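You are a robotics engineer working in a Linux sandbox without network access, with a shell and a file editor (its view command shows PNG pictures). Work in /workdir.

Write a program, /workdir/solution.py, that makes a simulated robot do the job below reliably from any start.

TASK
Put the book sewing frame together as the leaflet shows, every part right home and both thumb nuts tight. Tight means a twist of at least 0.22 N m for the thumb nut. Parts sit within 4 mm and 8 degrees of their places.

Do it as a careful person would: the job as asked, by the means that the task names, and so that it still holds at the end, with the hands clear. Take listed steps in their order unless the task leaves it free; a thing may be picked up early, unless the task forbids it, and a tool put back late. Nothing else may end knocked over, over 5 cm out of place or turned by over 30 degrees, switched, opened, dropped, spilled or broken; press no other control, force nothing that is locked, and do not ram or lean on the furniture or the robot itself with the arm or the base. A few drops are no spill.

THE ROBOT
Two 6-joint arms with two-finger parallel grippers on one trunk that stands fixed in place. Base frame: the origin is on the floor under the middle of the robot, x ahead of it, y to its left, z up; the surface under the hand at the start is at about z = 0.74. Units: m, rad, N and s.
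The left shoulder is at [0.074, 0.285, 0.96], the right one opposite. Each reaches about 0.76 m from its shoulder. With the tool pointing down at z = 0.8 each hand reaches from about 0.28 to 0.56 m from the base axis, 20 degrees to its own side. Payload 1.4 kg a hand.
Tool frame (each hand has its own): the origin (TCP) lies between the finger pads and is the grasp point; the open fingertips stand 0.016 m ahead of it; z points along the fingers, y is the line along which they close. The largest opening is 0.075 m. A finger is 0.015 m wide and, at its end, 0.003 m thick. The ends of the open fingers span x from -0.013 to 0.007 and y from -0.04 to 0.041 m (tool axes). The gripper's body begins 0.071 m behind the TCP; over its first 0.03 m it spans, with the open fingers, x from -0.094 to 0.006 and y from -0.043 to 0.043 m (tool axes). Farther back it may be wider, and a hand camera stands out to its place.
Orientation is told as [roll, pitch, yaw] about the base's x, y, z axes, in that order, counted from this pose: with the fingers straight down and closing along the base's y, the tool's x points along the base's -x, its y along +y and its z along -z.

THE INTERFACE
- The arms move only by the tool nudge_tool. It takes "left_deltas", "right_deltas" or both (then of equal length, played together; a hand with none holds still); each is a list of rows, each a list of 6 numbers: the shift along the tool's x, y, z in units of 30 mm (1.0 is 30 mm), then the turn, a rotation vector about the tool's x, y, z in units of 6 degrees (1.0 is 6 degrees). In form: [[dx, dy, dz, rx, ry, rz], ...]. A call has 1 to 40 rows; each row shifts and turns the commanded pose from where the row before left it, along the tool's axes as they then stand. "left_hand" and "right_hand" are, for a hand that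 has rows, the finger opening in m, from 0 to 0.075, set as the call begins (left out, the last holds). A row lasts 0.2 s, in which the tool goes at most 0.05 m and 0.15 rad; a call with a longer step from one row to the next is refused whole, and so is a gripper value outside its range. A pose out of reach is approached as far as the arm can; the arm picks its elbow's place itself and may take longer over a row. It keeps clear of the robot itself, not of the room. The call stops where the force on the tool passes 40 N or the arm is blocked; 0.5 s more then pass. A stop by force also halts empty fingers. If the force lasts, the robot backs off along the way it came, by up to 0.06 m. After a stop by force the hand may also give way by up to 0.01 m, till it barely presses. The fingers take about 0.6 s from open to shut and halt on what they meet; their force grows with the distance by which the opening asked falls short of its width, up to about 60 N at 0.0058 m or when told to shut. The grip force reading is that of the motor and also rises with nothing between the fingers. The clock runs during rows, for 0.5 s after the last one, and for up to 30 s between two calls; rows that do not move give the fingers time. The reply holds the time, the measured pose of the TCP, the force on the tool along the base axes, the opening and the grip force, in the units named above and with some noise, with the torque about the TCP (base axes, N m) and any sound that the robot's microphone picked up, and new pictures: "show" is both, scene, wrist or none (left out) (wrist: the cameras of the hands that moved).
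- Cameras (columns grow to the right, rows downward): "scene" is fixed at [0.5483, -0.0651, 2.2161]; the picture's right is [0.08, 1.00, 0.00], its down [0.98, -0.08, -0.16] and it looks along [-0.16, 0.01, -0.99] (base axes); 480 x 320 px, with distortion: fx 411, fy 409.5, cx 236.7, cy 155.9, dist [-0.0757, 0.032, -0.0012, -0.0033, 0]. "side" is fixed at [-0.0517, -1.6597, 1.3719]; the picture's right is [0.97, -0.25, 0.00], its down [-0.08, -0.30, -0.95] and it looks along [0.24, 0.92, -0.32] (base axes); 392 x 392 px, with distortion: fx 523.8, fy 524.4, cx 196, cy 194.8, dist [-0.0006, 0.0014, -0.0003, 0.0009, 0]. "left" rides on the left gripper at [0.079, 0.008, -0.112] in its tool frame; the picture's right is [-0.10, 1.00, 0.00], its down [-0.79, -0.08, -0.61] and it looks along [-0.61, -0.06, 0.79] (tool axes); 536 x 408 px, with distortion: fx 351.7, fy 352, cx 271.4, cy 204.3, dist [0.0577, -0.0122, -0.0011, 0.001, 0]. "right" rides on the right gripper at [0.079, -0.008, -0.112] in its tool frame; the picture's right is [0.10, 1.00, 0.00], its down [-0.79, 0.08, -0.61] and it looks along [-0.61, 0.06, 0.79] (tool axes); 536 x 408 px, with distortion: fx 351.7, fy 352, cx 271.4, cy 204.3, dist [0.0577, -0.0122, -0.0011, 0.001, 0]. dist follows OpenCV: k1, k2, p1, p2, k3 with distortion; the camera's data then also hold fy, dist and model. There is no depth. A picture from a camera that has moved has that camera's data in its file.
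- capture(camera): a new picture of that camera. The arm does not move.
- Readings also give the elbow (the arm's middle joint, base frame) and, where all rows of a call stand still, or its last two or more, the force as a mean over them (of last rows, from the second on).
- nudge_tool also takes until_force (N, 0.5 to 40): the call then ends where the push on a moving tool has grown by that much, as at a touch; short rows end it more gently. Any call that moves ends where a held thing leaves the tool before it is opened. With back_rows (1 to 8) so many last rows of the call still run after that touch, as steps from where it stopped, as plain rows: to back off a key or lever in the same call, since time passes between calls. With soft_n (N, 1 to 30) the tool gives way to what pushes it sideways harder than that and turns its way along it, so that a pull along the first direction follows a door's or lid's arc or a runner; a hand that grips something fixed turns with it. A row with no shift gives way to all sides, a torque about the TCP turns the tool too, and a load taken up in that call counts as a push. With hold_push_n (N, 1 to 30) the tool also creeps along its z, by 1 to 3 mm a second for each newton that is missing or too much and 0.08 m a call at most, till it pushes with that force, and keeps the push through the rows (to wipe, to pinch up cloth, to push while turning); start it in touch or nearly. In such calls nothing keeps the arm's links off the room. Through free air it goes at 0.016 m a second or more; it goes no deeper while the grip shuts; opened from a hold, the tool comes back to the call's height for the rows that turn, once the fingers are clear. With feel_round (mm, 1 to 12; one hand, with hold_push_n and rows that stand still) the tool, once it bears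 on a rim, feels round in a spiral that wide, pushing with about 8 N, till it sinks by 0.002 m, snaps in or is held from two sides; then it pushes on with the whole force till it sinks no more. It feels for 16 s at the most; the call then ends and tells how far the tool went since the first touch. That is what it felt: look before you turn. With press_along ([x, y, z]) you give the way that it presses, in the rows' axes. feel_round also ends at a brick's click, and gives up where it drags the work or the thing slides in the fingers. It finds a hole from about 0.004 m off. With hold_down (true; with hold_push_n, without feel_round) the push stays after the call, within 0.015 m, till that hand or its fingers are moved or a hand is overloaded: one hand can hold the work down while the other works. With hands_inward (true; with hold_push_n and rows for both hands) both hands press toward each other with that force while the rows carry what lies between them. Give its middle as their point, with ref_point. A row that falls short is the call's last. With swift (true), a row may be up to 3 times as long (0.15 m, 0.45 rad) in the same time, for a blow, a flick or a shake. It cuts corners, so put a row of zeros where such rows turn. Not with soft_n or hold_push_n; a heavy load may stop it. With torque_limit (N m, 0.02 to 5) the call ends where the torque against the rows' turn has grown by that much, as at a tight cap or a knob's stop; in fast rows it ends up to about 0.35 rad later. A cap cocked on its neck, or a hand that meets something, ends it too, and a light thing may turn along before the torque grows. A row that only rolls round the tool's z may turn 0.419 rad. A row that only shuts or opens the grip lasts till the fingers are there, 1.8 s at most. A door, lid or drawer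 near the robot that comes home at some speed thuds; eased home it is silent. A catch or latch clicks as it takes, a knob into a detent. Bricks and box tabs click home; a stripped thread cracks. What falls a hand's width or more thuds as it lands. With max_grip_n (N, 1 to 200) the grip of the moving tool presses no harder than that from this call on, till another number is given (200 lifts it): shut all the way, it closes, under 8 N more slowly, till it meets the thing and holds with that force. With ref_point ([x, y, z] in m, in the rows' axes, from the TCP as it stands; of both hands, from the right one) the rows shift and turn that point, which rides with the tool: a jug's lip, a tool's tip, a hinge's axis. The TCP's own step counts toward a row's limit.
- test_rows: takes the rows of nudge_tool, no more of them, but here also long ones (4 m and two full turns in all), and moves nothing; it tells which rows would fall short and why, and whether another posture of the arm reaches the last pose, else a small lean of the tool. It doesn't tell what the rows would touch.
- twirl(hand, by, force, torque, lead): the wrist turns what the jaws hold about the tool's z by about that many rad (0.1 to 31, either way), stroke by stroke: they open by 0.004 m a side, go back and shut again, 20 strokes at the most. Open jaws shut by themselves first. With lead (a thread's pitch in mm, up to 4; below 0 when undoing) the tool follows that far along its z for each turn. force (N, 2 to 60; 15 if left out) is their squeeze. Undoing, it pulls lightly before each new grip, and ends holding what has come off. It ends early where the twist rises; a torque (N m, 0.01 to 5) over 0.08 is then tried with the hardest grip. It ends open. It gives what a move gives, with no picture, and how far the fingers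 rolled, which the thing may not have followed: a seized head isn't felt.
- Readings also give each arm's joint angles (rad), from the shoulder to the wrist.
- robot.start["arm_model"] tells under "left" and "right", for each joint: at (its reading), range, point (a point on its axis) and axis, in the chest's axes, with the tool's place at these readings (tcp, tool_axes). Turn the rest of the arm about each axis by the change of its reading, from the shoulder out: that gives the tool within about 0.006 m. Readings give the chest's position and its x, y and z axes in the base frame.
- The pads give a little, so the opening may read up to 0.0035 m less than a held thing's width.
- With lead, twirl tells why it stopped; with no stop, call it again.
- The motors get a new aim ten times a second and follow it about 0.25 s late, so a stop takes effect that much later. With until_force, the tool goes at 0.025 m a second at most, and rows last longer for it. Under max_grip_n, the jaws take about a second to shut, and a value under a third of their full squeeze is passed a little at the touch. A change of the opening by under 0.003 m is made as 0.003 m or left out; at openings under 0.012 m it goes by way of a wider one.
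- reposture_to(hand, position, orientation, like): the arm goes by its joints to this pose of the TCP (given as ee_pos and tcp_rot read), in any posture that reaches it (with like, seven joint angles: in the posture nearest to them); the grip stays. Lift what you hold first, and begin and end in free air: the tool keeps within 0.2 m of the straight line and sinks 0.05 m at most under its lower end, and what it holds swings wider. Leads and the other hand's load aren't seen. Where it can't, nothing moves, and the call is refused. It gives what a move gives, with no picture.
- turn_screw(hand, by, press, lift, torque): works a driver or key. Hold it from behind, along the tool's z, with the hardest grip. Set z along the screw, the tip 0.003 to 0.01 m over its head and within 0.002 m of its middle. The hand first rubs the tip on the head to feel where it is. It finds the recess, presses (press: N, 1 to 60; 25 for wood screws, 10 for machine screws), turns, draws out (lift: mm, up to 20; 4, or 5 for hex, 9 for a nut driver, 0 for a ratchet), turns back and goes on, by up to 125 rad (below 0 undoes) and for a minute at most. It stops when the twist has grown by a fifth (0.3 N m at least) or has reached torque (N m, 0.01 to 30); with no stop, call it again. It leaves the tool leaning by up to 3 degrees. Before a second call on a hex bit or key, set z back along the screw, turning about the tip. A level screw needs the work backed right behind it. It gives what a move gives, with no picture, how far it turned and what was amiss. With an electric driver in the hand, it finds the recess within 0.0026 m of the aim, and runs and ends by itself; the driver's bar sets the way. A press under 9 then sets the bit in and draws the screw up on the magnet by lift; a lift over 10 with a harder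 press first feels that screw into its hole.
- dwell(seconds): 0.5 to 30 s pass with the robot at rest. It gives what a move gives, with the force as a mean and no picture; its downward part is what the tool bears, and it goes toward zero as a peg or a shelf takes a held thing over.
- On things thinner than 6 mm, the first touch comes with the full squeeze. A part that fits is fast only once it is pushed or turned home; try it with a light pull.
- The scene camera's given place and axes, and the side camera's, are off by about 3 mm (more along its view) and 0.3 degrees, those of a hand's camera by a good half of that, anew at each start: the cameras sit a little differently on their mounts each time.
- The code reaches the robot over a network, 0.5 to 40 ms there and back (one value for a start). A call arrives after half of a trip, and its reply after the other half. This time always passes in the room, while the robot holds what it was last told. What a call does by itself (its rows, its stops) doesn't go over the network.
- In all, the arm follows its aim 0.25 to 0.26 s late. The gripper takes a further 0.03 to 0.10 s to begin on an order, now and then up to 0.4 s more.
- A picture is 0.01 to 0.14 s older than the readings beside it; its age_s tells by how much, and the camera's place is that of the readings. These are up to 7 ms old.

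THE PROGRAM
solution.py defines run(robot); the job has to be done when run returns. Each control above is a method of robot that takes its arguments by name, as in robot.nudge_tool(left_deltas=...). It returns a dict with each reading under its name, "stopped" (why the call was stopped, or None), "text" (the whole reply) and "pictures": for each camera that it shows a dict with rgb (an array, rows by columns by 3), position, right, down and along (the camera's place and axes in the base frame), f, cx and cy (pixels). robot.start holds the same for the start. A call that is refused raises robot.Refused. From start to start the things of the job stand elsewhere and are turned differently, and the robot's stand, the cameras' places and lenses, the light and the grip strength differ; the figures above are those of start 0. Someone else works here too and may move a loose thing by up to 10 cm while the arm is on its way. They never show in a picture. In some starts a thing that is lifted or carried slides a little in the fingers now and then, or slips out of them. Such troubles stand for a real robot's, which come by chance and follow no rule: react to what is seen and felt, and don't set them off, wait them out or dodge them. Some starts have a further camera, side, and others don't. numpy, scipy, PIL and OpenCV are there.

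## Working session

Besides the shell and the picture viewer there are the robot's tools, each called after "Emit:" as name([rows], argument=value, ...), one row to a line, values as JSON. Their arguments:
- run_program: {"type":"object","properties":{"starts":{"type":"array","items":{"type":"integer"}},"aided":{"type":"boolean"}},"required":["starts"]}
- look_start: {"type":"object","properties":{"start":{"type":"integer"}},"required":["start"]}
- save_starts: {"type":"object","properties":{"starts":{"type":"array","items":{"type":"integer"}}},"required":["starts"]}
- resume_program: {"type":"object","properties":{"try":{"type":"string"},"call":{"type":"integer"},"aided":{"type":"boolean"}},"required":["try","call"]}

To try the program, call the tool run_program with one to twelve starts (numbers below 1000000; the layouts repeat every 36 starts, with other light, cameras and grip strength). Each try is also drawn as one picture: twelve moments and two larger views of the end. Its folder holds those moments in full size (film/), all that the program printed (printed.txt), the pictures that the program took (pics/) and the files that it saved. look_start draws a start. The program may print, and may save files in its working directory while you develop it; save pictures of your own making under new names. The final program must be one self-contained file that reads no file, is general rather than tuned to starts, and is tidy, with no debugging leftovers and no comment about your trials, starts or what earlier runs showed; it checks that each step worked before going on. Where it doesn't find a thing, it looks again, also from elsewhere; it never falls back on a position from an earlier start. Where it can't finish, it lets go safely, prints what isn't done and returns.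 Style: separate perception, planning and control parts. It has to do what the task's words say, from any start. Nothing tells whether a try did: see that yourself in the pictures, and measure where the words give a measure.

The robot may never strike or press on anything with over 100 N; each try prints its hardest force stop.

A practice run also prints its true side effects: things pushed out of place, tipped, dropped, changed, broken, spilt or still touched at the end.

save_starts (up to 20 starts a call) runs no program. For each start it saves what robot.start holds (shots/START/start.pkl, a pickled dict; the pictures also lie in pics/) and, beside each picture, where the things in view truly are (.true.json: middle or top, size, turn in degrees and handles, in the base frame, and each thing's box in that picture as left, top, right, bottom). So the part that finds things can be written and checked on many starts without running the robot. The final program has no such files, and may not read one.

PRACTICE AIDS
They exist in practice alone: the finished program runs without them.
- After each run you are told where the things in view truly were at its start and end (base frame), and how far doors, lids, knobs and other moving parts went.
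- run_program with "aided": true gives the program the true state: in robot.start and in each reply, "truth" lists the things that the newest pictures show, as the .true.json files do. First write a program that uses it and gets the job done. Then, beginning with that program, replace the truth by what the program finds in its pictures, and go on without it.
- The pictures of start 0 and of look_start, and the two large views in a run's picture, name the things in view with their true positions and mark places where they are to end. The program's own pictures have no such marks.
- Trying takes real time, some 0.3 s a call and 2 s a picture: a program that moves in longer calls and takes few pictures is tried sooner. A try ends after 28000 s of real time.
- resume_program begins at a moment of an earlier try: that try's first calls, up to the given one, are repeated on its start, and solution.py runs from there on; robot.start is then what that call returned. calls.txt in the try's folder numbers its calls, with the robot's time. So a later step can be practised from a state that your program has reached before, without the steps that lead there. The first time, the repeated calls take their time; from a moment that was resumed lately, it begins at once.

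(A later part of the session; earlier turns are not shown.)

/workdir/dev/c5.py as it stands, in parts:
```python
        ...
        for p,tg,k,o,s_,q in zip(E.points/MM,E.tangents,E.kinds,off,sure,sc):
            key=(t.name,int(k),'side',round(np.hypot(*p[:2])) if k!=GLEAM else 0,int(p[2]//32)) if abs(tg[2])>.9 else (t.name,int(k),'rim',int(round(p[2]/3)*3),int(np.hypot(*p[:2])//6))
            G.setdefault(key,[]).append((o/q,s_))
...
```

```bash
cd /workdir && sed -i 's/ if k!=GLEAM else 0//' dev/c5.py; python dev/c5.py '028*' upright,hanger,anchor | grep "^(\|upright\|anchor 3 \(side 9\|rim 27\)\|hanger 8"; grep -h ">0\.\|>1\.\|False" runs/028_start*/log.txt | grep "^    p" | grep -v upright | awk '{n=substr($1,2)+0; if(n>14) print}' | cut -c1-140
```

```text
anchor 3 rim 27 0 n 410 sure 1.00 off [-0.1, 0.13, 0.27]
anchor 3 side 9 0 n 148 sure 0.95 off [-0.23, -0.05, 0.1]
upright 0 rim 30 2 n 127 sure 0.96 off [-0.06, 0.19, 0.99]
upright 0 rim 114 2 n 107 sure 0.68 off [-0.38, -0.01, 0.47]
upright 0 rim 129 2 n 175 sure 0.90 off [-0.05, 0.03, 0.11]
upright 0 side 10 1 n 254 sure 1.00 off [-0.14, -0.01, 0.11]
upright 0 side 10 2 n 317 sure 0.97 off [-0.13, -0.01, 0.07]
upright 0 side 10 3 n 119 sure 0.95 off [-0.15, -0.04, 0.08]
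upright 0 side 11 1 n 118 sure 0.99 off [-0.09, 0.02, 0.12]
upright 0 side 11 2 n 115 sure 1.00 off [-0.15, -0.05, 0.09]
upright 0 side 11 3 n 39 sure 0.89 off [-0.19, -0.07, 0.01]
upright 0 side 14 3 n 29 sure 0.97 off [-0.16, -0.05, 0.02]
upright 7 rim 180 0 n 119 sure 0.46 off [-0.73, -0.12, 0.18]
upright 8 side 4 4 n 233 sure 0.97 off [-0.49, -0.13, 0.05]
upright 8 side 4 5 n 152 sure 1.00 off [-0.37, -0.17, -0.04]
upright 9 rim 18 2 n 381 sure 0.50 off [-0.01, 0.16, 0.36]
upright 9 rim 30 2 n 511 sure 0.81 off [0.01, 0.23, 0.43]
upright 9 rim 114 2 n 141 sure 0.66 off [-0.71, -0.5, -0.33]
upright 9 rim 129 2 n 175 sure 0.59 off [-0.29, -0.14, 0.18]
upright 9 side 10 1 n 86 sure 0.86 off [0.06, 0.16, 1.23]
upright 9 side 11 1 n 35 sure 0.82 off [-0.05, 0.07, 0.25]
upright 9 side 13 0 n 55 sure 0.69 off [-0.17, 0.03, 0.25]
upright 9 side 14 0 n 74 sure 0.70 off [-0.04, 0.07, 0.24]
('hanger', False) 19 [0.62, 0.67, 0.77, 1.0]
('anchor', False) 56 [0.48, 0.78, 0.85, 0.98]
('hanger', True) 7 [0.81, 0.87, 0.93, 0.98]
('upright', False) 40 [0.6, 0.65, 0.78, 0.98]
('anchor', True) 28 [0.56, 0.71, 0.92, 0.99]
('upright', True) 13 [0.7, 0.73, 0.84, 0.89]
    p15 hanger True 0.86>0.93/84 [ 0.3 -7.6 -2.7] [-4.8  6.7 -7.8] err [6.9 4.1 0.3] tilt 79/79 yaw -36/-30.0
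    p18 nut False 0.00>0.00/74 [-0. -0. -0.] [ 0. -0. -0.] err [-69.8 -17.6   0. ] tilt 0/0 yaw -27/-84.0
    p19 nut False 0.00>0.00/74 [-0.7 -6.4 -0. ] [0. 0. 0.] err [-69.9 -17.5   0. ] tilt 0/0 yaw -27/-84.0
    p20 nut True 0.90>0.90/74 [-1.5 -0.3  1. ] [ 2.6  1.3 -0.7] err [-1.3 -1.1  0. ] tilt 0/0 yaw -37/-84.0
    p36 stand True 0.29>0.63/21 [-4.4 -0.  -0.2] [ 0.   0.  -9.9] 
    p40 hanger False 0.26>0.55/72 [15.4 -1.2  5.1] [0.  0.5 0.1] err [ 4.9 -0.3  0.1] tilt 79/79 yaw -99/-98.0
    p73 anchor False 0.33/42 [-0.1  0.4  0.1] [0.2 0.1 0.1] err [-1.3 -0.4  0.3] tilt 1/0 yaw -85/-85.0
    p74 anchor False 0.44/40 [ 0.4 -0.7  0.6] [-0.9 -0.2 -0.3] err [-1.4 -0.4  0.3] tilt 1/0 yaw -85/-85.0
```

```bash
cd /workdir && grep -B9 -A3 "p40 hanger False" runs/028_start6/log.txt | cut -c1-140; grep -A12 "> drag" runs/028_start6/log.txt | cut -c1-140;  grep -B30 "> drag" runs/028_start6/log.txt | grep "anchor\|land\|>" | cut -c1-140
```

```text
    p37 crossbar True 0.85/141 [ 0.1 -0.3  0.9] [-0.2 -0.  -0.1] err [-1.2 -0.6  0. ] tilt 0/0 yaw -83/97.0
    p38 bed True 0.88/75 [-0.1  0.4  0.5] [ 0.2 -0.   0. ] err [-0.7 -2.2  0. ] tilt 0/0 yaw -90/-90.0
    p38 crossbar True 0.86/111 [-0.3  0.   0.1] [ 0.1 -0.2 -0.1] err [-1.2 -0.6  0.8] tilt 0/0 yaw -83/97.0
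  > put_down c135 p38 left [390 409 740]
    p39 crossbar True 0.87/111 [-0.   0.1  0.1] [-0.  0.  0.] err [-0.8 -1.3  1.4] tilt 1/1 yaw 81/-99.0
    p39 stand True 0.99/59 [-0.7 -0.2 -0.5] [-0.   0.2 -0.1] 
    p39 collar True 0.86/64 [0.  0.1 0.1] [-0.  0. -0.] err [ 0.1 -0.6  0. ] tilt 0/0 yaw -92/-92.0
    p40 crossbar True 0.92/139 [ 0.4 -0.1  1. ] [ 0.  -0.2  0. ] err [-0.2 -1.   0. ] tilt 0/0 yaw 82/-98.0
    p40 stand True 0.98/56 [ 0.8 -0.3 -0.8] [-0.1  0.1 -0.1] 
    p40 hanger False 0.26>0.55/72 [15.4 -1.2  5.1] [0.  0.5 0.1] err [ 4.9 -0.3  0.1] tilt 79/79 yaw -99/-98.0
    p40 collar True 0.84/64 [-0.1 -0.1 -0.1] [-0. -0.  0.] err [-0.1 -0.7  0. ] tilt 0/0 yaw -92/-92.0
= step 3 fit anchor@-27 c144 t262 real 242
  > pick c144 p40 anchor[457 276 773] left w0.028 cost 0.3 endtilt 0.64
  > drag c179 p48 anchor[569  90 771] left w0.028 cost 0.4 endtilt 0.64 [433  64 740]
    p49 bed True 0.77/231 [-0.1 -0.1  0.8] [ 0. -0.  0.] err [-0.7 -2.3  0. ] tilt 0/0 yaw -90/-90.0
    p49 anchor True 0.74/50 [-0.3  0.2 -0.5] [ 1.2  0.1 -0.2] err [-2.3 -1.8 -0.3] tilt 5/0 yaw -89/-90.0
    p50 bed True 0.71/222 [-0.4 -0.4 -0.2] [-0.1  0.   0. ] err [-0.8 -2.3  0. ] tilt 0/0 yaw -90/-90.0
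    p50 anchor True 0.77/50 [-0.2  0.4 -0.2] [-0.1  0.1  0.2] err [-2.2 -1.7 -0.3] tilt 5/0 yaw -89/-90.0
    p51 bed True 0.61/217 [-0.5 16.3 -1.2] [ 0.5 -0.3  4.8] err [ 3.7 -4.2  0. ] tilt 0/0 yaw -86/-85.0
    p51 stand True 0.79/53 [-1.6  0.8  1.1] [-0.2  0.1 -0.3] 
    p51 anchor True 0.70/48 [-5.4 -0.4  0.6] [-0.2 -0.3 -0.6] err [ 3.2 -3.8 -0.3] tilt 5/1 yaw -84/-85.0
= step 5 fit anchor@27 c210 t331 real 340
  > pick c210 p51 anchor[ 388 -189  773] right w0.028 cost 0.3 endtilt 0.47
    p52 bed True 0.81/132 [-3.4 -3.9  1.8] [ 0.2  0.1 -0. ] err [ 1.5 -3.6  0. ] tilt 0/0 yaw -86/-85.0
    p52 stand True 0.95/150 [6.  1.7 0.1] [ 0.  -0.1  9.3] 
    p52 upright True 0.85/57 [ 0.2 -0.1  0.1] [ 0.1  0.1 -0. ] err [-3.3 -4.3 -0. ] tilt 0/0 yaw -71/-70.0
    p42 anchor True 0.77/48 [-0.1 -0.2  0.3] [-0.1  0.1  0.8] err [-0.5 -0.8  0. ] tilt 0/0 yaw -92/-92.0
    p42 anchor True 0.78/50 [ 0.1 -0.2  0.2] [-0.3 -0.1  0.1] err [-0.4 -0.9  0.1] tilt 0/0 yaw -93/-92.0
    p43 anchor True 0.71/48 [-0.1 -0.2  0.3] [-0.2  0.1  0.3] err [-0.7 -0.8  0.1] tilt 0/0 yaw -91/-92.0
    p43 anchor True 0.78/46 [0.1 1.2 0.4] [ 1.5 -0.3  0.4] err [ 0.4 -1.4 -0.3] tilt 1/0 yaw -92/-92.0
  > insert c157 p43 left bed[610  63 753] [-27 -40  14]
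    p44 anchor True 0.90/46 [0.  0.1 0. ] [ 1.  -0.1 -0.1] err [ 0.2 -1.7  0.1] tilt 0/2 yaw -90/-90.0
    p45 anchor True 0.85/46 [-0.  -0.2  0. ] [-0.1 -0.2 -0.1] err [-0.3 -1.6 -0.5] tilt 0/2 yaw -90/-90.0
    landing [-0.3 -0.1  1.1] h 3.0
    landing [ 1.  -0.1  1.2] h 4.6
    p46 anchor True 0.82/28 [-0.1 -0.7 -1. ] [-1.9 -0.1 -0.3] err [-0.3 -1.6 -0.6] tilt 2/2 yaw -89/-88.0
  > slide_home c173 p46
    p47 anchor True 0.88/22 [-0.5  0.  -0.2] [-1.3 -0.  -0.1] err [ 0.3 -1.4 -1.3] tilt 1/1 yaw -91/-90.0
    p48 anchor True 0.79/47 [-0.3  0.2 -1.9] [-0.9 -0.1  0.6] err [-0.2 -1.8 -1.9] tilt 1/0 yaw -90/-90.0
  > drag c179 p48 anchor[569  90 771] left w0.028 cost 0.4 endtilt 0.64 [433  64 740]
```

```bash
cd /workdir && ls && wc -l src/* && cat dev/build.sh && cat dev/s.sh
```

```text
dev
pics
runs
shots
solution.py
src
src_old1
src_old2
start0
v
   156 src/a_basics.py
   154 src/b_shapes.py
   160 src/c_parts.py
   153 src/d_vision.py
   163 src/e_world.py
   100 src/f_eyes.py
   327 src/g_bench.py
   248 src/h_plan.py
   145 src/i_plan.py
   186 src/k_arm.py
    45 src/l_fitting.py
   290 src/m_hands.py
   247 src/p_job.py
  2374 total
#!/bin/bash
# build.sh "debug args" -> debug build ; build.sh final -> plain
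cd /workdir
if [ "$1" = final ]; then cat src/[a-p]_*.py > solution.py; else (cat src/[a-p]_*.py dev/dbg.py; echo "def run(robot): debug(robot, $1)") > solution.py; fi
python -c "import ast;ast.parse(open('/workdir/solution.py').read())"
#!/bin/bash
# short summary of run logs
for d in /workdir/runs/$1; do echo "## $(basename $d)"; awk '/^= step/{if(l)print l" m"m; l=$3" "$4" "$5" "$6" "$7; m=0; next} /^   miss/{m++} /!!|^= (F|C|D|e)/{if(l)print l" m"m; l=""; print substr($0,1,190)}' $d/log.txt | sed 's/ real//' | awk '/^[0-9]/{printf "%s; ",$0; n=1; next} {if(n)print ""; n=0; print}'; done
```

```bash
cd /workdir && cat src/m_hands.py
```

```text
class Hunt:
    """Where a hole may truly be, as a shift along x and y and a turn against where it is believed to be."""

    CATCH = 0.9 * MM

    def __init__(self, span, sight):
        draws = np.random.default_rng(0).standard_t(4, (500, 4)).clip(-5, 5)
        self.scale = np.array([1, 1, span])
        self.marks = np.column_stack([draws[:, :2] * 0.6 * MM + draws[:, 2:3] * sight[:2] * MM, draws[:, 3] * (0.004 + 0.2 * MM / max(span, 0.008))])
        self.odds = np.ones(len(draws))

    def _catches(self, tried):
        return np.exp(-(norm((tried[..., None, :] - self.marks) * self.scale) / self.CATCH) ** 3)

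    def best(self):
        chances = self._catches(self.marks) * self.odds
        return np.average(self.marks, 0, chances[chances.sum(1).argmax()])

    def rule_out(self, tried):
        self.odds *= 1 - 0.9 * self._catches(tried)


class Hands:
    """What the arms can do. One of them works while the other is parked."""

    HOVER = 0.004
    GRASP_WEIGHTS = np.diag(1 / np.array([1.5 * MM] * 3 + [2.5 * DEG] * 3))

    def __init__(self, bench):
        self.bench, self.world, self.arms = bench, bench.world, list(bench.arms.values())

    # --- Moving and looking ---

    def planner(self, arm, opening=None):
        load = arm.held and (arm.held.shape, arm.held.local)
        bodies = bodies_of(self.bench, (arm.held,))
        return Planner(arm, self.bench.level, bodies, opening or arm.opening, None if opening else load, reserve=0.005)

    def travel(self, arm, q):
        path = self.planner(arm).route(q) if np.isfinite(q).all() else None
        if path is None:
            raise Setback(f"there is no free way for the {arm.side} arm")
        arm.follow(path, still=2)

    def park(self, arm):
        parked = PARKED * [SIDES[arm.side], 1, 1, 1, 1, 1]
        arm.bound_for = None
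        if way_length(arm.q, parked) > 0.05:
            self.travel(arm, parked)

    def go(self, arm, tool, opening=None):
        """Takes a hand to a pose; its fingers go to an opening at whichever end leaves them the narrower on the way."""
        for other in self.arms:
            if other is not arm:
                self.park(other)
        if opening and opening < arm.opening - 0.003 and self.planner(arm, opening).clearance(arm.q[None])[0] > 0.004:
            arm.grip(opening, still=1)
        arm.bound_for = self.planner(arm).joints(tool)
        self.travel(arm, arm.bound_for)
        if opening and abs(opening - arm.opening) > 0.003:
            arm.grip(opening, still=2)
        arm.synchronise()

    def view(self, point, distance, earlier, arms=None):
        """Looks at a point from a place that is not among the earlier ones, and adds that place to them."""
        arm, tool = plan_view(self.bench, point, distance, arms or [arm for arm in self.arms if not arm.held], earlier)
        if arm is None:
            return {}
        self.go(arm, tool, WIDEST)
        earlier.append(self.bench.eyes.cameras[arm.side].pose()[:3, 3])
        return self.bench.look(arm)

    # --- Taking and letting go ---

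    def reach_for(self, part, transfer):
        """Brings the open fingers round a part."""
        def tool(back):
            return part.pose() @ transfer.grasp @ pose(-back * Z)

        arm, opening, planned = transfer.arm, transfer.grip.opening, tool(0)
        self.go(arm, tool(APPROACH), opening)
        if not self.bench.look(arm).get(part):
            raise Missing(part)
        if norm(twist_between(planned, tool(0)) * [1, 1, 1, 0.05, 0.05, 0.05]) > 0.012:
            raise Setback(f"the {part.name} lies otherwise than it seemed")
        arm.line(tool(0.02))
        if self.bench.look(arm).get(part) is False:
            raise Missing(part)
        arm.line(tool(0.002), 0.006)
        arm.settle(tool(0.0005), np.zeros(3), self.GRASP_WEIGHTS, 2)
        shallow = apply(inverse(transfer.grasp), np.array(transfer.grip.holds) * MM)[:, 2].min() > 0.011
        if shallow and middle_of(part)[2] - self.bench.floor(middle_of(part)) < 0.0085:
            arm.dip(arm.tool()[:3, 3], 0.004)

    def squeeze(self, arm, grip, force=200):
        arm.grip(0, max_grip_n=force)
        if not arm.spans(grip):
            arm.grip(0)
        if not arm.spans(grip):
            self.back_off(arm, grip)
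            raise Setback("the fingers missed their part")

    def back_off(self, arm, grip):
        arm.held = None
        arm.grip(None, still=0)
        arm.grip(max(grip.opening, min(arm.opening + 0.008, WIDEST)))
        for shift in (-0.025 * arm.tool()[:3, 2], 0.02 * Z, -0.012 * arm.tool()[:3, 2]):
            if np.isfinite(self.planner(arm).joints(pose(shift) @ arm.tool())).all():
                return arm.line(pose(shift) @ arm.tool())

    def pick(self, part, transfer):
        arm = transfer.arm
        self.reach_for(part, transfer)
        self.squeeze(arm, transfer.grip)
        self.bench.take_up(part, arm, transfer.grip)
        arm.line(pose(LIFT * Z) @ arm.tool(), 0.006, still=2, learn=False)
        self.check_hold(arm)

    def check_hold(self, arm):
        if not arm.spans(arm.hold):
            raise Setback(f"the {arm.held.name} slipped")
        return self.bench.look(arm)

    def put_down(self, arm, goal):
        part = arm.held
        self.go(arm, pose(0.02 * Z) @ goal @ inverse(part.local))
        self.check_hold(arm)
        arm.line(pose(0.003 * Z) @ goal @ inverse(part.local), 0.006)
        arm.line(pose(-0.002 * Z) @ goal @ inverse(part.local), 0.003, learn=False)
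        self.world.put(part, None, pose((part.pose() - goal)[:3, 3] * [1, 1, 0]) @ goal, 0)
        self.world.loosen(part, spread((2, 2, 0), (0, 0, min(5, 0.2 / part.shape.radius))), level_frame(part))
        self.back_off(arm, arm.hold)
        if not self.bench.look(arm).get(part):
            raise Missing(part)

    # --- Fitting ---

    def insert(self, arm, base, seat_pose, depth):
        """Slides the held part down into or onto its seat, given in the frame of the base, and leaves it there."""
        part, bench = arm.held, self.bench
        planner = self.planner(arm, arm.hold.opening)
        goals = base.pose() @ seat_pose @ KINDS[part.name].symmetries
        cost, _, goal = plan_placing(planner, inverse(part.local)[None], np.zeros(1), goals, depth)
        if np.isinf(cost):
            raise Awkward(f"the {part.name} cannot be fitted as it is held")
        fitting = Fitting(arm, base, inverse(base.pose()) @ goal)
        self.go(arm, fitting.tool(depth + OVERHEAD))
        if self.check_hold(arm).get(bench.bed) is False:
            raise Missing(bench.bed)
        arm.line(fitting.tool(depth + self.HOVER + 0.003), 0.006, still=2)
        self.check_hold(arm)
        self.find_way_in(fitting, depth)
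        self.slide_home(fitting, planner)
        self.world.put(part, base, fitting.local, SEATED_PLAY[part.name] + spread((0, 0, 2), 0))
        self.back_off(arm, arm.hold)
        if bench.look(arm).get(part) and fitting.height() > 0.003:
            raise Setback(f"the {part.name} is not right home")
        self.world.constrain(part, base, np.eye(6)[2], twist_between(part.local, fitting.local)[2], 0.1 * MM)

    def find_way_in(self, fitting, depth):
        """Lines the part up just above its way in and dips it, till it goes in instead of landing on the rim."""
        arm, part = fitting.arm, fitting.part
        eye = self.bench.eyes.cameras[arm.side].pose()[:3, 3]
        hunt = Hunt(fitting.span, unit(fitting.foot() - eye))
        for attempt in range(15):
            mark = hunt.best()
            for _ in range(5):
                if arm.settle(*fitting.hover(depth, self.HOVER, mark), tries=1):
                    break
            tried = fitting.landing(depth)
            arm.dip(fitting.foot(), fitting.height() - depth + 0.008)
            if fitting.height() < depth - 0.003:
                self.world.loosen(part, IN_HAND_PLAY, inverse(part.local))
                self.check_hold(arm)
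                if fitting.height() < depth - 0.0025:
                    return
            hunt.rule_out(tried)
            arm.dip(fitting.foot(), min(fitting.height() - depth, 0) - self.HOVER - 0.002)
            self.world.loosen(part, IN_HAND_PLAY, inverse(part.local))
            if attempt % 2:
                self.check_hold(arm)
        arm.line(fitting.tool(depth + OVERHEAD))
        raise Setback(f"the {part.name} does not go in")

    def slide_home(self, fitting, planner):
        """Lowers a part that has entered as far as the fingers have room, and presses it there."""
        arm, part = fitting.arm, fitting.part
        heights = np.arange(9) * MM
        gaps_left = planner.clearance(np.nan_to_num(arm.linkage.joints(np.array([fitting.tool(h) for h in heights]))))
        end = heights[np.argmax(gaps_left >= min(0.001, gaps_left.max()))]
        self.world.loosen(part, spread((0.5, 0.5, 0), 0))
        self.world.constrain(part, fitting.base, np.eye(6)[:2], twist_between(part.pose(), fitting.seat())[:2], 0.6 * MM)
        push = 0
        for _ in range(12):
            before = fitting.height()
            step = max(end, before - 0.016)
            push = max(push, 2 * (step == 0))
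            arm.line(fitting.tool(step), 0.005, learn=False, extra=arm.offset_for(fitting.foot(), -push * Z))
            if step == end and fitting.height() < end + 0.002:
                self.world.loosen(part, IN_HAND_PLAY, inverse(part.local))
                self.check_hold(arm)
                if fitting.height() < end + 0.002:
                    return
            if fitting.height() > before - 0.002:
                push = min(push + 3, 12)
        raise Setback(f"the {part.name} sticks on its way home")

    def drag(self, anchor, transfer, target):
        """Slides the bed to a pose by an anchor that sits in it."""
        arm, grip, bed, step = transfer.arm, transfer.grip, self.bench.bed, 0.012
        self.reach_for(anchor, transfer)
        self.squeeze(arm, grip)
        start, placed = arm.tool(), bed.pose()
        way = (target @ inverse(placed) @ start - start)[:3, 3]
        turn = heading(target @ inverse(placed))

        def along(distance):
            return pose(unit(way) * distance) @ turned_about(start[:3, 3], rot_z(turn * distance / norm(way))) @ start

        def done():
            return (arm.tool() - start)[:3, 3] @ unit(way)

        pull, trim = 3.0, np.zeros(6)
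        try:
            for _ in range(round(norm(way) / step) + 12):
                before = done()
                if before > norm(way) - 0.005 or not arm.spans(grip):
                    break
                trim = np.clip(trim + 0.4 * (arm.joints(along(before)) - arm.q), -0.06, 0.06)
                extra = trim + arm.offset_for(arm.tool()[:3, 3], pull * unit(way) - 2 * Z)
                arm.follow([arm.joints(along(before + share * step)) for share in (0.5, 1)], 0, extra, learn=False)
                pull = np.clip(pull + 1.5 * (1 - (done() - before) / step), 0, 18)
        finally:
            moved = pose((arm.tool() - start)[:3, 3] * [1, 1, 0]) @ turned_about(start[:3, 3], rot_z(heading(arm.tool() @ inverse(start))))
            self.world.put(bed, None, moved @ placed, spread((5, 5, 0), (0, 0, 4)))
            self.back_off(arm, grip)
        if not self.bench.look(arm).get(bed):
            raise Missing(bed)

    # --- Screwing ---

    def screw(self, nut, upright, arm, grasp, headings):
        """Runs a nut down its stud, stroke by stroke with a grip so light that it slips at the end, and tightens it."""
        def tools(angles, rise=0.004):
            return pose(apply(upright.pose(), (NUT_TIGHT + rise) * Z), rot_z(angles)) @ grasp

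        def height():
            self.world.loosen(nut, spread((0, 0, 1), (0, 0, 15)))
            self.bench.look(arm)
            return apply(nut.local, nut.shape.middle)[2] - nut.shape.middle[2] - NUT_TIGHT

        self.go(arm, tools(headings[0]) @ pose(-0.02 * Z), NUT_GRIP.opening)
        height()
        arm.line(tools(headings[0]), 0.006)
        turned, easy, felt = 0, 0.15, 0
        while turned < 2 * NUT_TURNS:
            if height() < 0.001 or felt > easy:
                if self.nip_up(arm, nut, tools(headings[0], 0.0015)):
                    return self.back_off(arm, NUT_GRIP)
                easy += 0.015 * (felt > easy)
            arm.settle(tools(headings[0]), np.zeros(3), self.GRASP_WEIGHTS)
            self.squeeze(arm, NUT_GRIP, 8)
            for k in range(1, len(headings), 3):
                arm.follow([arm.joints(tool) for tool in tools(headings[k:k + 3])], learn=False)
                felt = arm.twist()
                if felt > easy:
                    break
            turned += STROKE_STEP * (k + 2)
            arm.grip(NUT_GRIP.opening)
            arm.follow([arm.joints(tool) for tool in tools(headings[k + 1::-1])], still=2)
        raise Setback("a thumb nut does not come down")

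    def nip_up(self, arm, nut, tool):
        """Turns a nut by small steps in a hard grip, if it has come down. Tells whether it is tight."""
        def turn(start, steps):
            arm.follow([arm.joints(turned_about(middle_of(nut), rot_z(-0.02 * steps)) @ start)], still=2, learn=False)
            return arm.twist()

        arm.settle(tool, np.zeros(3), self.GRASP_WEIGHTS)
        idle = np.mean([turn(tool, steps) for steps in range(2, 7)][1:])
        self.squeeze(arm, NUT_GRIP)
        start, twists = arm.tool(), [0]
        while len(twists) < 10 + 80 * min(max(twists) - 0.1, 0.25) * (max(twists) > 0.1):
            twists.append(turn(start, len(twists)) - idle)
            if np.mean(twists[-2:]) > NUT_TORQUE:
                return True
        arm.grip(NUT_GRIP.opening)
        return False
```

```bash
cd /workdir && cat src/l_fitting.py src/p_job.py
```

```text
class Fitting:
    """A held part on its way to its seat, which is given in the frame of a base."""

    def __init__(self, arm, base, local):
        self.arm, self.part, self.base, self.local = arm, arm.held, base, local
        surface = self.part.shape.surface
        self.span = 0 if KINDS[self.part.name].turns > 4 else min(surface[surface[:, 2] < 0.01, 0].max(), POSTS[1] * MM)
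        self.sole = Z * (0 if self.seat()[2, 2] > 0 else surface[:, 2].max())

    def seat(self):
        return self.base.pose() @ self.local

    def foot(self):
        return apply(self.part.pose(), self.sole)

    def height(self):
        """How far the part's higher end stands above its place."""
        ends = self.sole + np.outer((-1, 1), X) * self.span
        return (apply(self.part.pose(), ends) - apply(self.seat(), ends))[:, 2].max()

    def tool(self, height):
        return pose(height * Z) @ self.seat() @ inverse(self.part.local)

    def _slant(self):
        """The foot's twist for each metre that a dip raises it."""
        effect = self.arm.effects(self.foot())[:, 1]
        return effect / effect[2]

    def landing(self, height):
        """The shift and the turn against the seat with which a dip from here passes a height."""
        off = np.concatenate([self.foot() - apply(self.seat(), self.sole), rot_vector(self.part.pose() @ inverse(self.seat()))])
        return (off - self._slant() * (off[2] - height))[[0, 1, 5]]

    def hover(self, height, above, mark):
        """The tool pose, point and weights for settling where a dip will pass a height with this shift and turn."""
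        slant, sole = self._slant(), apply(self.seat(), self.sole)
        off = np.array([mark[0], mark[1], height, 0, 0, mark[2]]) + above * slant
        tool = pose(off[:3]) @ turned_about(sole, rot(off[3:])) @ self.seat() @ inverse(self.part.local)
        shear = np.eye(6)
        shear[:, 2] -= slant * [1, 1, 0, 1, 1, 1]
        tolerance = [0.5 * MM, 0.5 * MM, 2.2 * MM, 0.03, 1.5 * MM / max(self.span, 0.05), 0.5 * MM / max(self.span, 0.02) if self.span else 0.1]
        weights = adjoint(pose(axes=self.seat()[:3, :3].T)) @ shear / np.array(tolerance)[:, None]
        return tool, apply(self.part.local, self.sole), weights


# ======================================================================================================
# The job
# ======================================================================================================

EASY_TRANSFER = {"anchor": 3, "upright": 3, "collar": 2.5, "crossbar": 2.5, "nut": 2, "hanger": 2.6}


class Job:
    def __init__(self, robot):
        world = World()
        arms = {side: Arm(robot, world, side) for side in SIDES}
        self.bench = Bench(world, arms, Eyes(robot, world, arms))
        self.hands = Hands(self.bench)
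        self.chance = np.random.default_rng(0)
        self.parts, self.filled, self.tight = {}, [], []
        self.site, self.handle = None, None

    def build(self):
        self.persist(self.survey)
        self.persist(self.lay_out)
        for seat in sorted(SEATS, key=lambda seat: seat != self.handle):
            self.persist(self.fit, seat)
            if seat == self.handle:
                self.persist(self.draw_bed_near)
            if seat.kind == "nut":
                self.persist(self.tighten, seat)

    def persist(self, action, *arguments, tries=10):
        """Repeats an action, putting right what went wrong in between, till it works."""
        trouble = None
        for arm in self.hands.arms:
            arm.shunned = []
        for _ in range(tries):
            try:
                if trouble:
                    self.recover(trouble)
                return action(*arguments)
            except Setback as setback:
                trouble = setback
        raise trouble

    def recover(self, trouble):
        for arm in self.hands.arms:
            if arm.bound_for is not None and np.isfinite(arm.bound_for).all():
                arm.shunned.append(arm.bound_for)
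            arm.bound_for = None
            if arm.held:
                arm.grip(0)
            if arm.held and not arm.spans(arm.hold):
                self.bench.lose(arm.held)
                self.hands.back_off(arm, arm.hold)
            elif arm.held and isinstance(trouble, Awkward):
                self.lay_down(arm)
        if isinstance(trouble, Missing):
            self.check_on(trouble.thing)
        self.find_missing()

    # --- Finding ---

    def survey(self):
        """Finds the bed and the stands, and lets each arm learn from them how far off its readings are."""
        bench = self.bench
        self.overlook()
        if not all(map(bench.knows, bench.things["bed"] + bench.things["stand"])):
            bench.demand = Bench.FAIR_MATCH
            raise Setback("the bed or a stand is not to be seen")
        for arm in self.hands.arms:
            stand = min(bench.things["stand"], key=lambda stand: norm(middle_of(stand) - arm.kinematics.base))
            for thing, distances in ((bench.bed, [0.37, 0.28]), (stand, [0.33])):
                earlier = []
                for _ in range(6):
                    if distances and self.hands.view(middle_of(thing) + 0.015 * Z, distances[0], earlier, [arm]).get(thing):
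                        distances = distances[thing not in bench.unread:]
                if distances:
                    raise Setback(f"the {thing.name} cannot be made out")
        self.find_missing()

    def overlook(self):
        for arm in self.hands.arms:
            self.hands.park(arm)
        return self.bench.overlook()

    def check_on(self, thing):
        """Looks again, from elsewhere, for a thing that did not show, and gives it up for lost if it still does not."""
        seen = self.hands.view(middle_of(thing) + 0.01 * Z, 0.2 + 0.7 * thing.shape.radius, [])
        if not seen.get(thing):
            carried = thing.parent in self.bench.things["stand"] + [self.bench.bed] and not seen.get(thing.parent)
            self.bench.lose(thing.parent if carried else thing)

    def find_missing(self):
        earlier = []
        for place in self.places_to_search() if self.bench.missing() else ():
            if not self.bench.missing():
                break
            self.hands.view(np.array([*place[:2], self.bench.floor(place) + 0.01]), 0.27, earlier)
        self.bench.demand = Bench.FAIR_MATCH if self.bench.missing() else Bench.CLEAR_MATCH
        if self.bench.missing():
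            raise Setback(f"a {self.bench.missing()[0]} cannot be found")

    def places_to_search(self):
        """Where lost things were last, then where the scene camera shows something, then all over the table."""
        bench = self.bench
        for thing in itertools.chain(*bench.things.values()):
            for _ in range(3):
                if not bench.knows(thing) and thing.local[2, 3] > 0 and thing.name not in FURNITURE:
                    yield middle_of(thing)
        if not bench.missing():
            return
        for place in self.overlook():
            if all(norm(middle_of(thing) - place) > 0.04 for thing in bench.world.things):
                yield place
        for y, x in itertools.product((0.1, 0.3, 0.52, -0.1, -0.3, -0.52), (0.3, 0.47, 0.64)):
            yield np.array([x, y, bench.level])

    # --- Laying out ---

    def lay_out(self):
        """Chooses a part for each seat, a site for the bed, and the anchor by which to draw it there. Moves loose
        parts out of the bed's way, and to where they can be taken once the frame stands."""
        bench, bed = self.bench, self.bench.bed.pose()
        for step in STEPS:
            seats = sorted(step, key=lambda seat: (bed @ seat_on_bed(seat))[1, 3])
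            self.parts.update(zip(seats, sorted(bench.things[step[0].kind], key=lambda part: middle_of(part)[1])))
        self.site = site = plan_bed(bench, self.parts)
        taken = [(bench.bed.shape, placed) for placed in slide(bed, site, 7)] if norm((bed - site)[:3, 3]) > 0.02 else []
        bar, small = STEPS[3][0], sorted(STEPS[4] + STEPS[5], key=lambda seat: middle_of(self.parts[seat])[1])
        bar_move = self.plan_move(bar, site, taken, [self.parts[seat] for seat in small])
        room_for_bar = [(KINDS["crossbar"].shape, bar_move.goal)] if bar_move else []
        for seat in small:
            self.persist(self.move_aside, seat, site, taken + room_for_bar, tries=6)
        if bar_move:
            self.persist(self.move_aside, bar, site, taken, bar_move.goal, tries=6)
        self.handle = min(STEPS[0], key=lambda seat: self.plan_fit(seat).cost + abs(seat.x) / 40)

    def plan_move(self, seat, bed, taken, movable=(), first_choice=None):
        """A transfer that brings a seat's part to a better place, or None if it lies well enough."""
        bench, part = self.bench, self.parts[seat]
        used = [self.parts[other] for other in SEATS[:SEATS.index(seat) + 1] if other in self.filled or other.kind != seat.kind]
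        future = bodies_of(bench, [part, bench.bed, *used, *movable]) + frame_bodies(bed, seat)
        future += [(BED_BULK, bed)] if len(taken) > 1 else []

        def onward(placed):
            return Pickings(bench, part.name, placed, future).transfer(goals_of(bed, seat), seat.depth * MM).cost

        def trouble(placed):
            return onward(placed) + 0.4 * sum(gaps([(part.shape, placed)], t.shape, t.pose()[None])[0] < 0.015 for t in movable)

        in_the_way = taken and gaps(taken, part.shape, part.pose()[None])[0] < 0.008
        staying = np.inf if in_the_way else min(onward(part.pose()), 100)
        if staying < EASY_TRANSFER[part.name]:
            return None
        move = plan_shift(bench, part, bodies_of(bench, [part, *movable]), taken, trouble, self.chance, first_choice)
        return move if move.arm and min(onward(move.goal), 99) < staying - 0.4 else None

    def move_aside(self, seat, bed, taken, first_choice=None):
        for _ in range(2):
            move = self.plan_move(seat, bed, taken, first_choice=first_choice)
            if move is None:
                return
            self.hands.pick(self.parts[seat], move)
            self.hands.put_down(move.arm, move.goal)

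    def lay_down(self, arm):
        """Lays what a hand holds on a free spot of the table."""
        part = arm.held
        spots = free_spots(self.bench, part.name, bodies_of(self.bench, (part,)), self.chance)[:200]
        goals = (spots[:, None] @ KINDS[part.name].symmetries).reshape(-1, 4, 4)
        planner = self.hands.planner(arm, arm.hold.opening)
        cost, _, goal = plan_placing(planner, inverse(part.local)[None], np.zeros(1), goals, 0.02)
        if np.isinf(cost):
            raise Setback(f"there is no place to lay the {part.name} down")
        self.hands.put_down(arm, goal)

    def draw_bed_near(self):
        bench, bed, anchor, target = self.bench, self.bench.bed, self.parts[self.handle], self.site
        for _ in range(4):
            if norm((bed.pose() - target)[:3, 3]) < 0.02:
                return
            others = bodies_of(bench, (bed, anchor))
            pickings = Pickings(bench, "anchor", anchor.pose(), others + [(bed.shape, bed.pose())])
            for stage in slide(bed.pose(), target, 4)[:0:-1]:
                move = pickings.transfer((stage @ anchor.local)[None], bodies=others + [(bed.shape, stage)])
                if move.arm:
                    self.hands.drag(anchor, move, stage)
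                    break
            else:
                return

    # --- Putting together ---

    def base_of(self, seat):
        """The thing that takes a seat's part, and the seat's pose in its frame."""
        if seat.base == "bed":
            return self.bench.bed, seat_on_bed(seat)
        under = next(other for other in SEATS if other.kind == seat.base and other.x in (seat.x, 0))
        base = self.parts[under]
        ways = seat_on_bed(under) @ KINDS[seat.base].symmetries
        return base, inverse(min(ways, key=lambda way: norm(twist_between(way, base.local)))) @ seat_on_bed(seat)

    def plan_fit(self, seat):
        bench, part = self.bench, self.parts[seat]
        goals = goals_of(bench.bed.pose(), seat)
        return Pickings(bench, seat.kind, part.pose(), bodies_of(bench, (part,))).transfer(goals, seat.depth * MM)

    def fit(self, seat):
        part = self.parts[seat]
        arm = next((arm for arm in self.hands.arms if arm.held is part), None)
        if arm is None:
            if self.plan_fit(seat).cost > EASY_TRANSFER[seat.kind] + 1:
                self.move_aside(seat, self.bench.bed.pose(), [])
            transfer = self.plan_fit(seat)
            arm = transfer.arm
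            if arm is None:
                raise Setback(f"the {seat.kind} cannot be taken where it lies")
            self.hands.pick(part, transfer)
        self.hands.insert(arm, *self.base_of(seat), seat.depth * MM)
        self.filled.append(seat)

    def tighten(self, seat):
        nut, (upright, _) = self.parts[seat], self.base_of(seat)
        cost, *stroke = plan_strokes(self.bench, apply(upright.pose(), NUT_TIGHT * Z), bodies_of(self.bench, (nut,)))
        if np.isinf(cost):
            raise Setback("a thumb nut cannot be turned where it is")
        self.hands.screw(nut, upright, *stroke)
        self.tight.append(seat)

    def withdraw(self):
        """Lays down whatever a hand still holds, and takes both hands clear of the work."""
        for arm in self.hands.arms:
            for action in [self.lay_down] * 2 + [self.hands.park] * 3:
                with contextlib.suppress(Setback):
                    if arm.held or action == self.hands.park:
                        action(arm)

    def undone(self):
        loose = [f"a {seat.kind} is not fitted" for seat in SEATS if seat not in self.filled]
        return loose + ["a thumb nut is not tight"] * (len(POSTS) - len(self.tight))


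def run(robot):
    job = Job(robot)
    try:
        job.build()
    except Setback as setback:
        print(f"Not finished, because {setback}:", "; ".join(dict.fromkeys(job.undone())))
    finally:
        job.withdraw()
```

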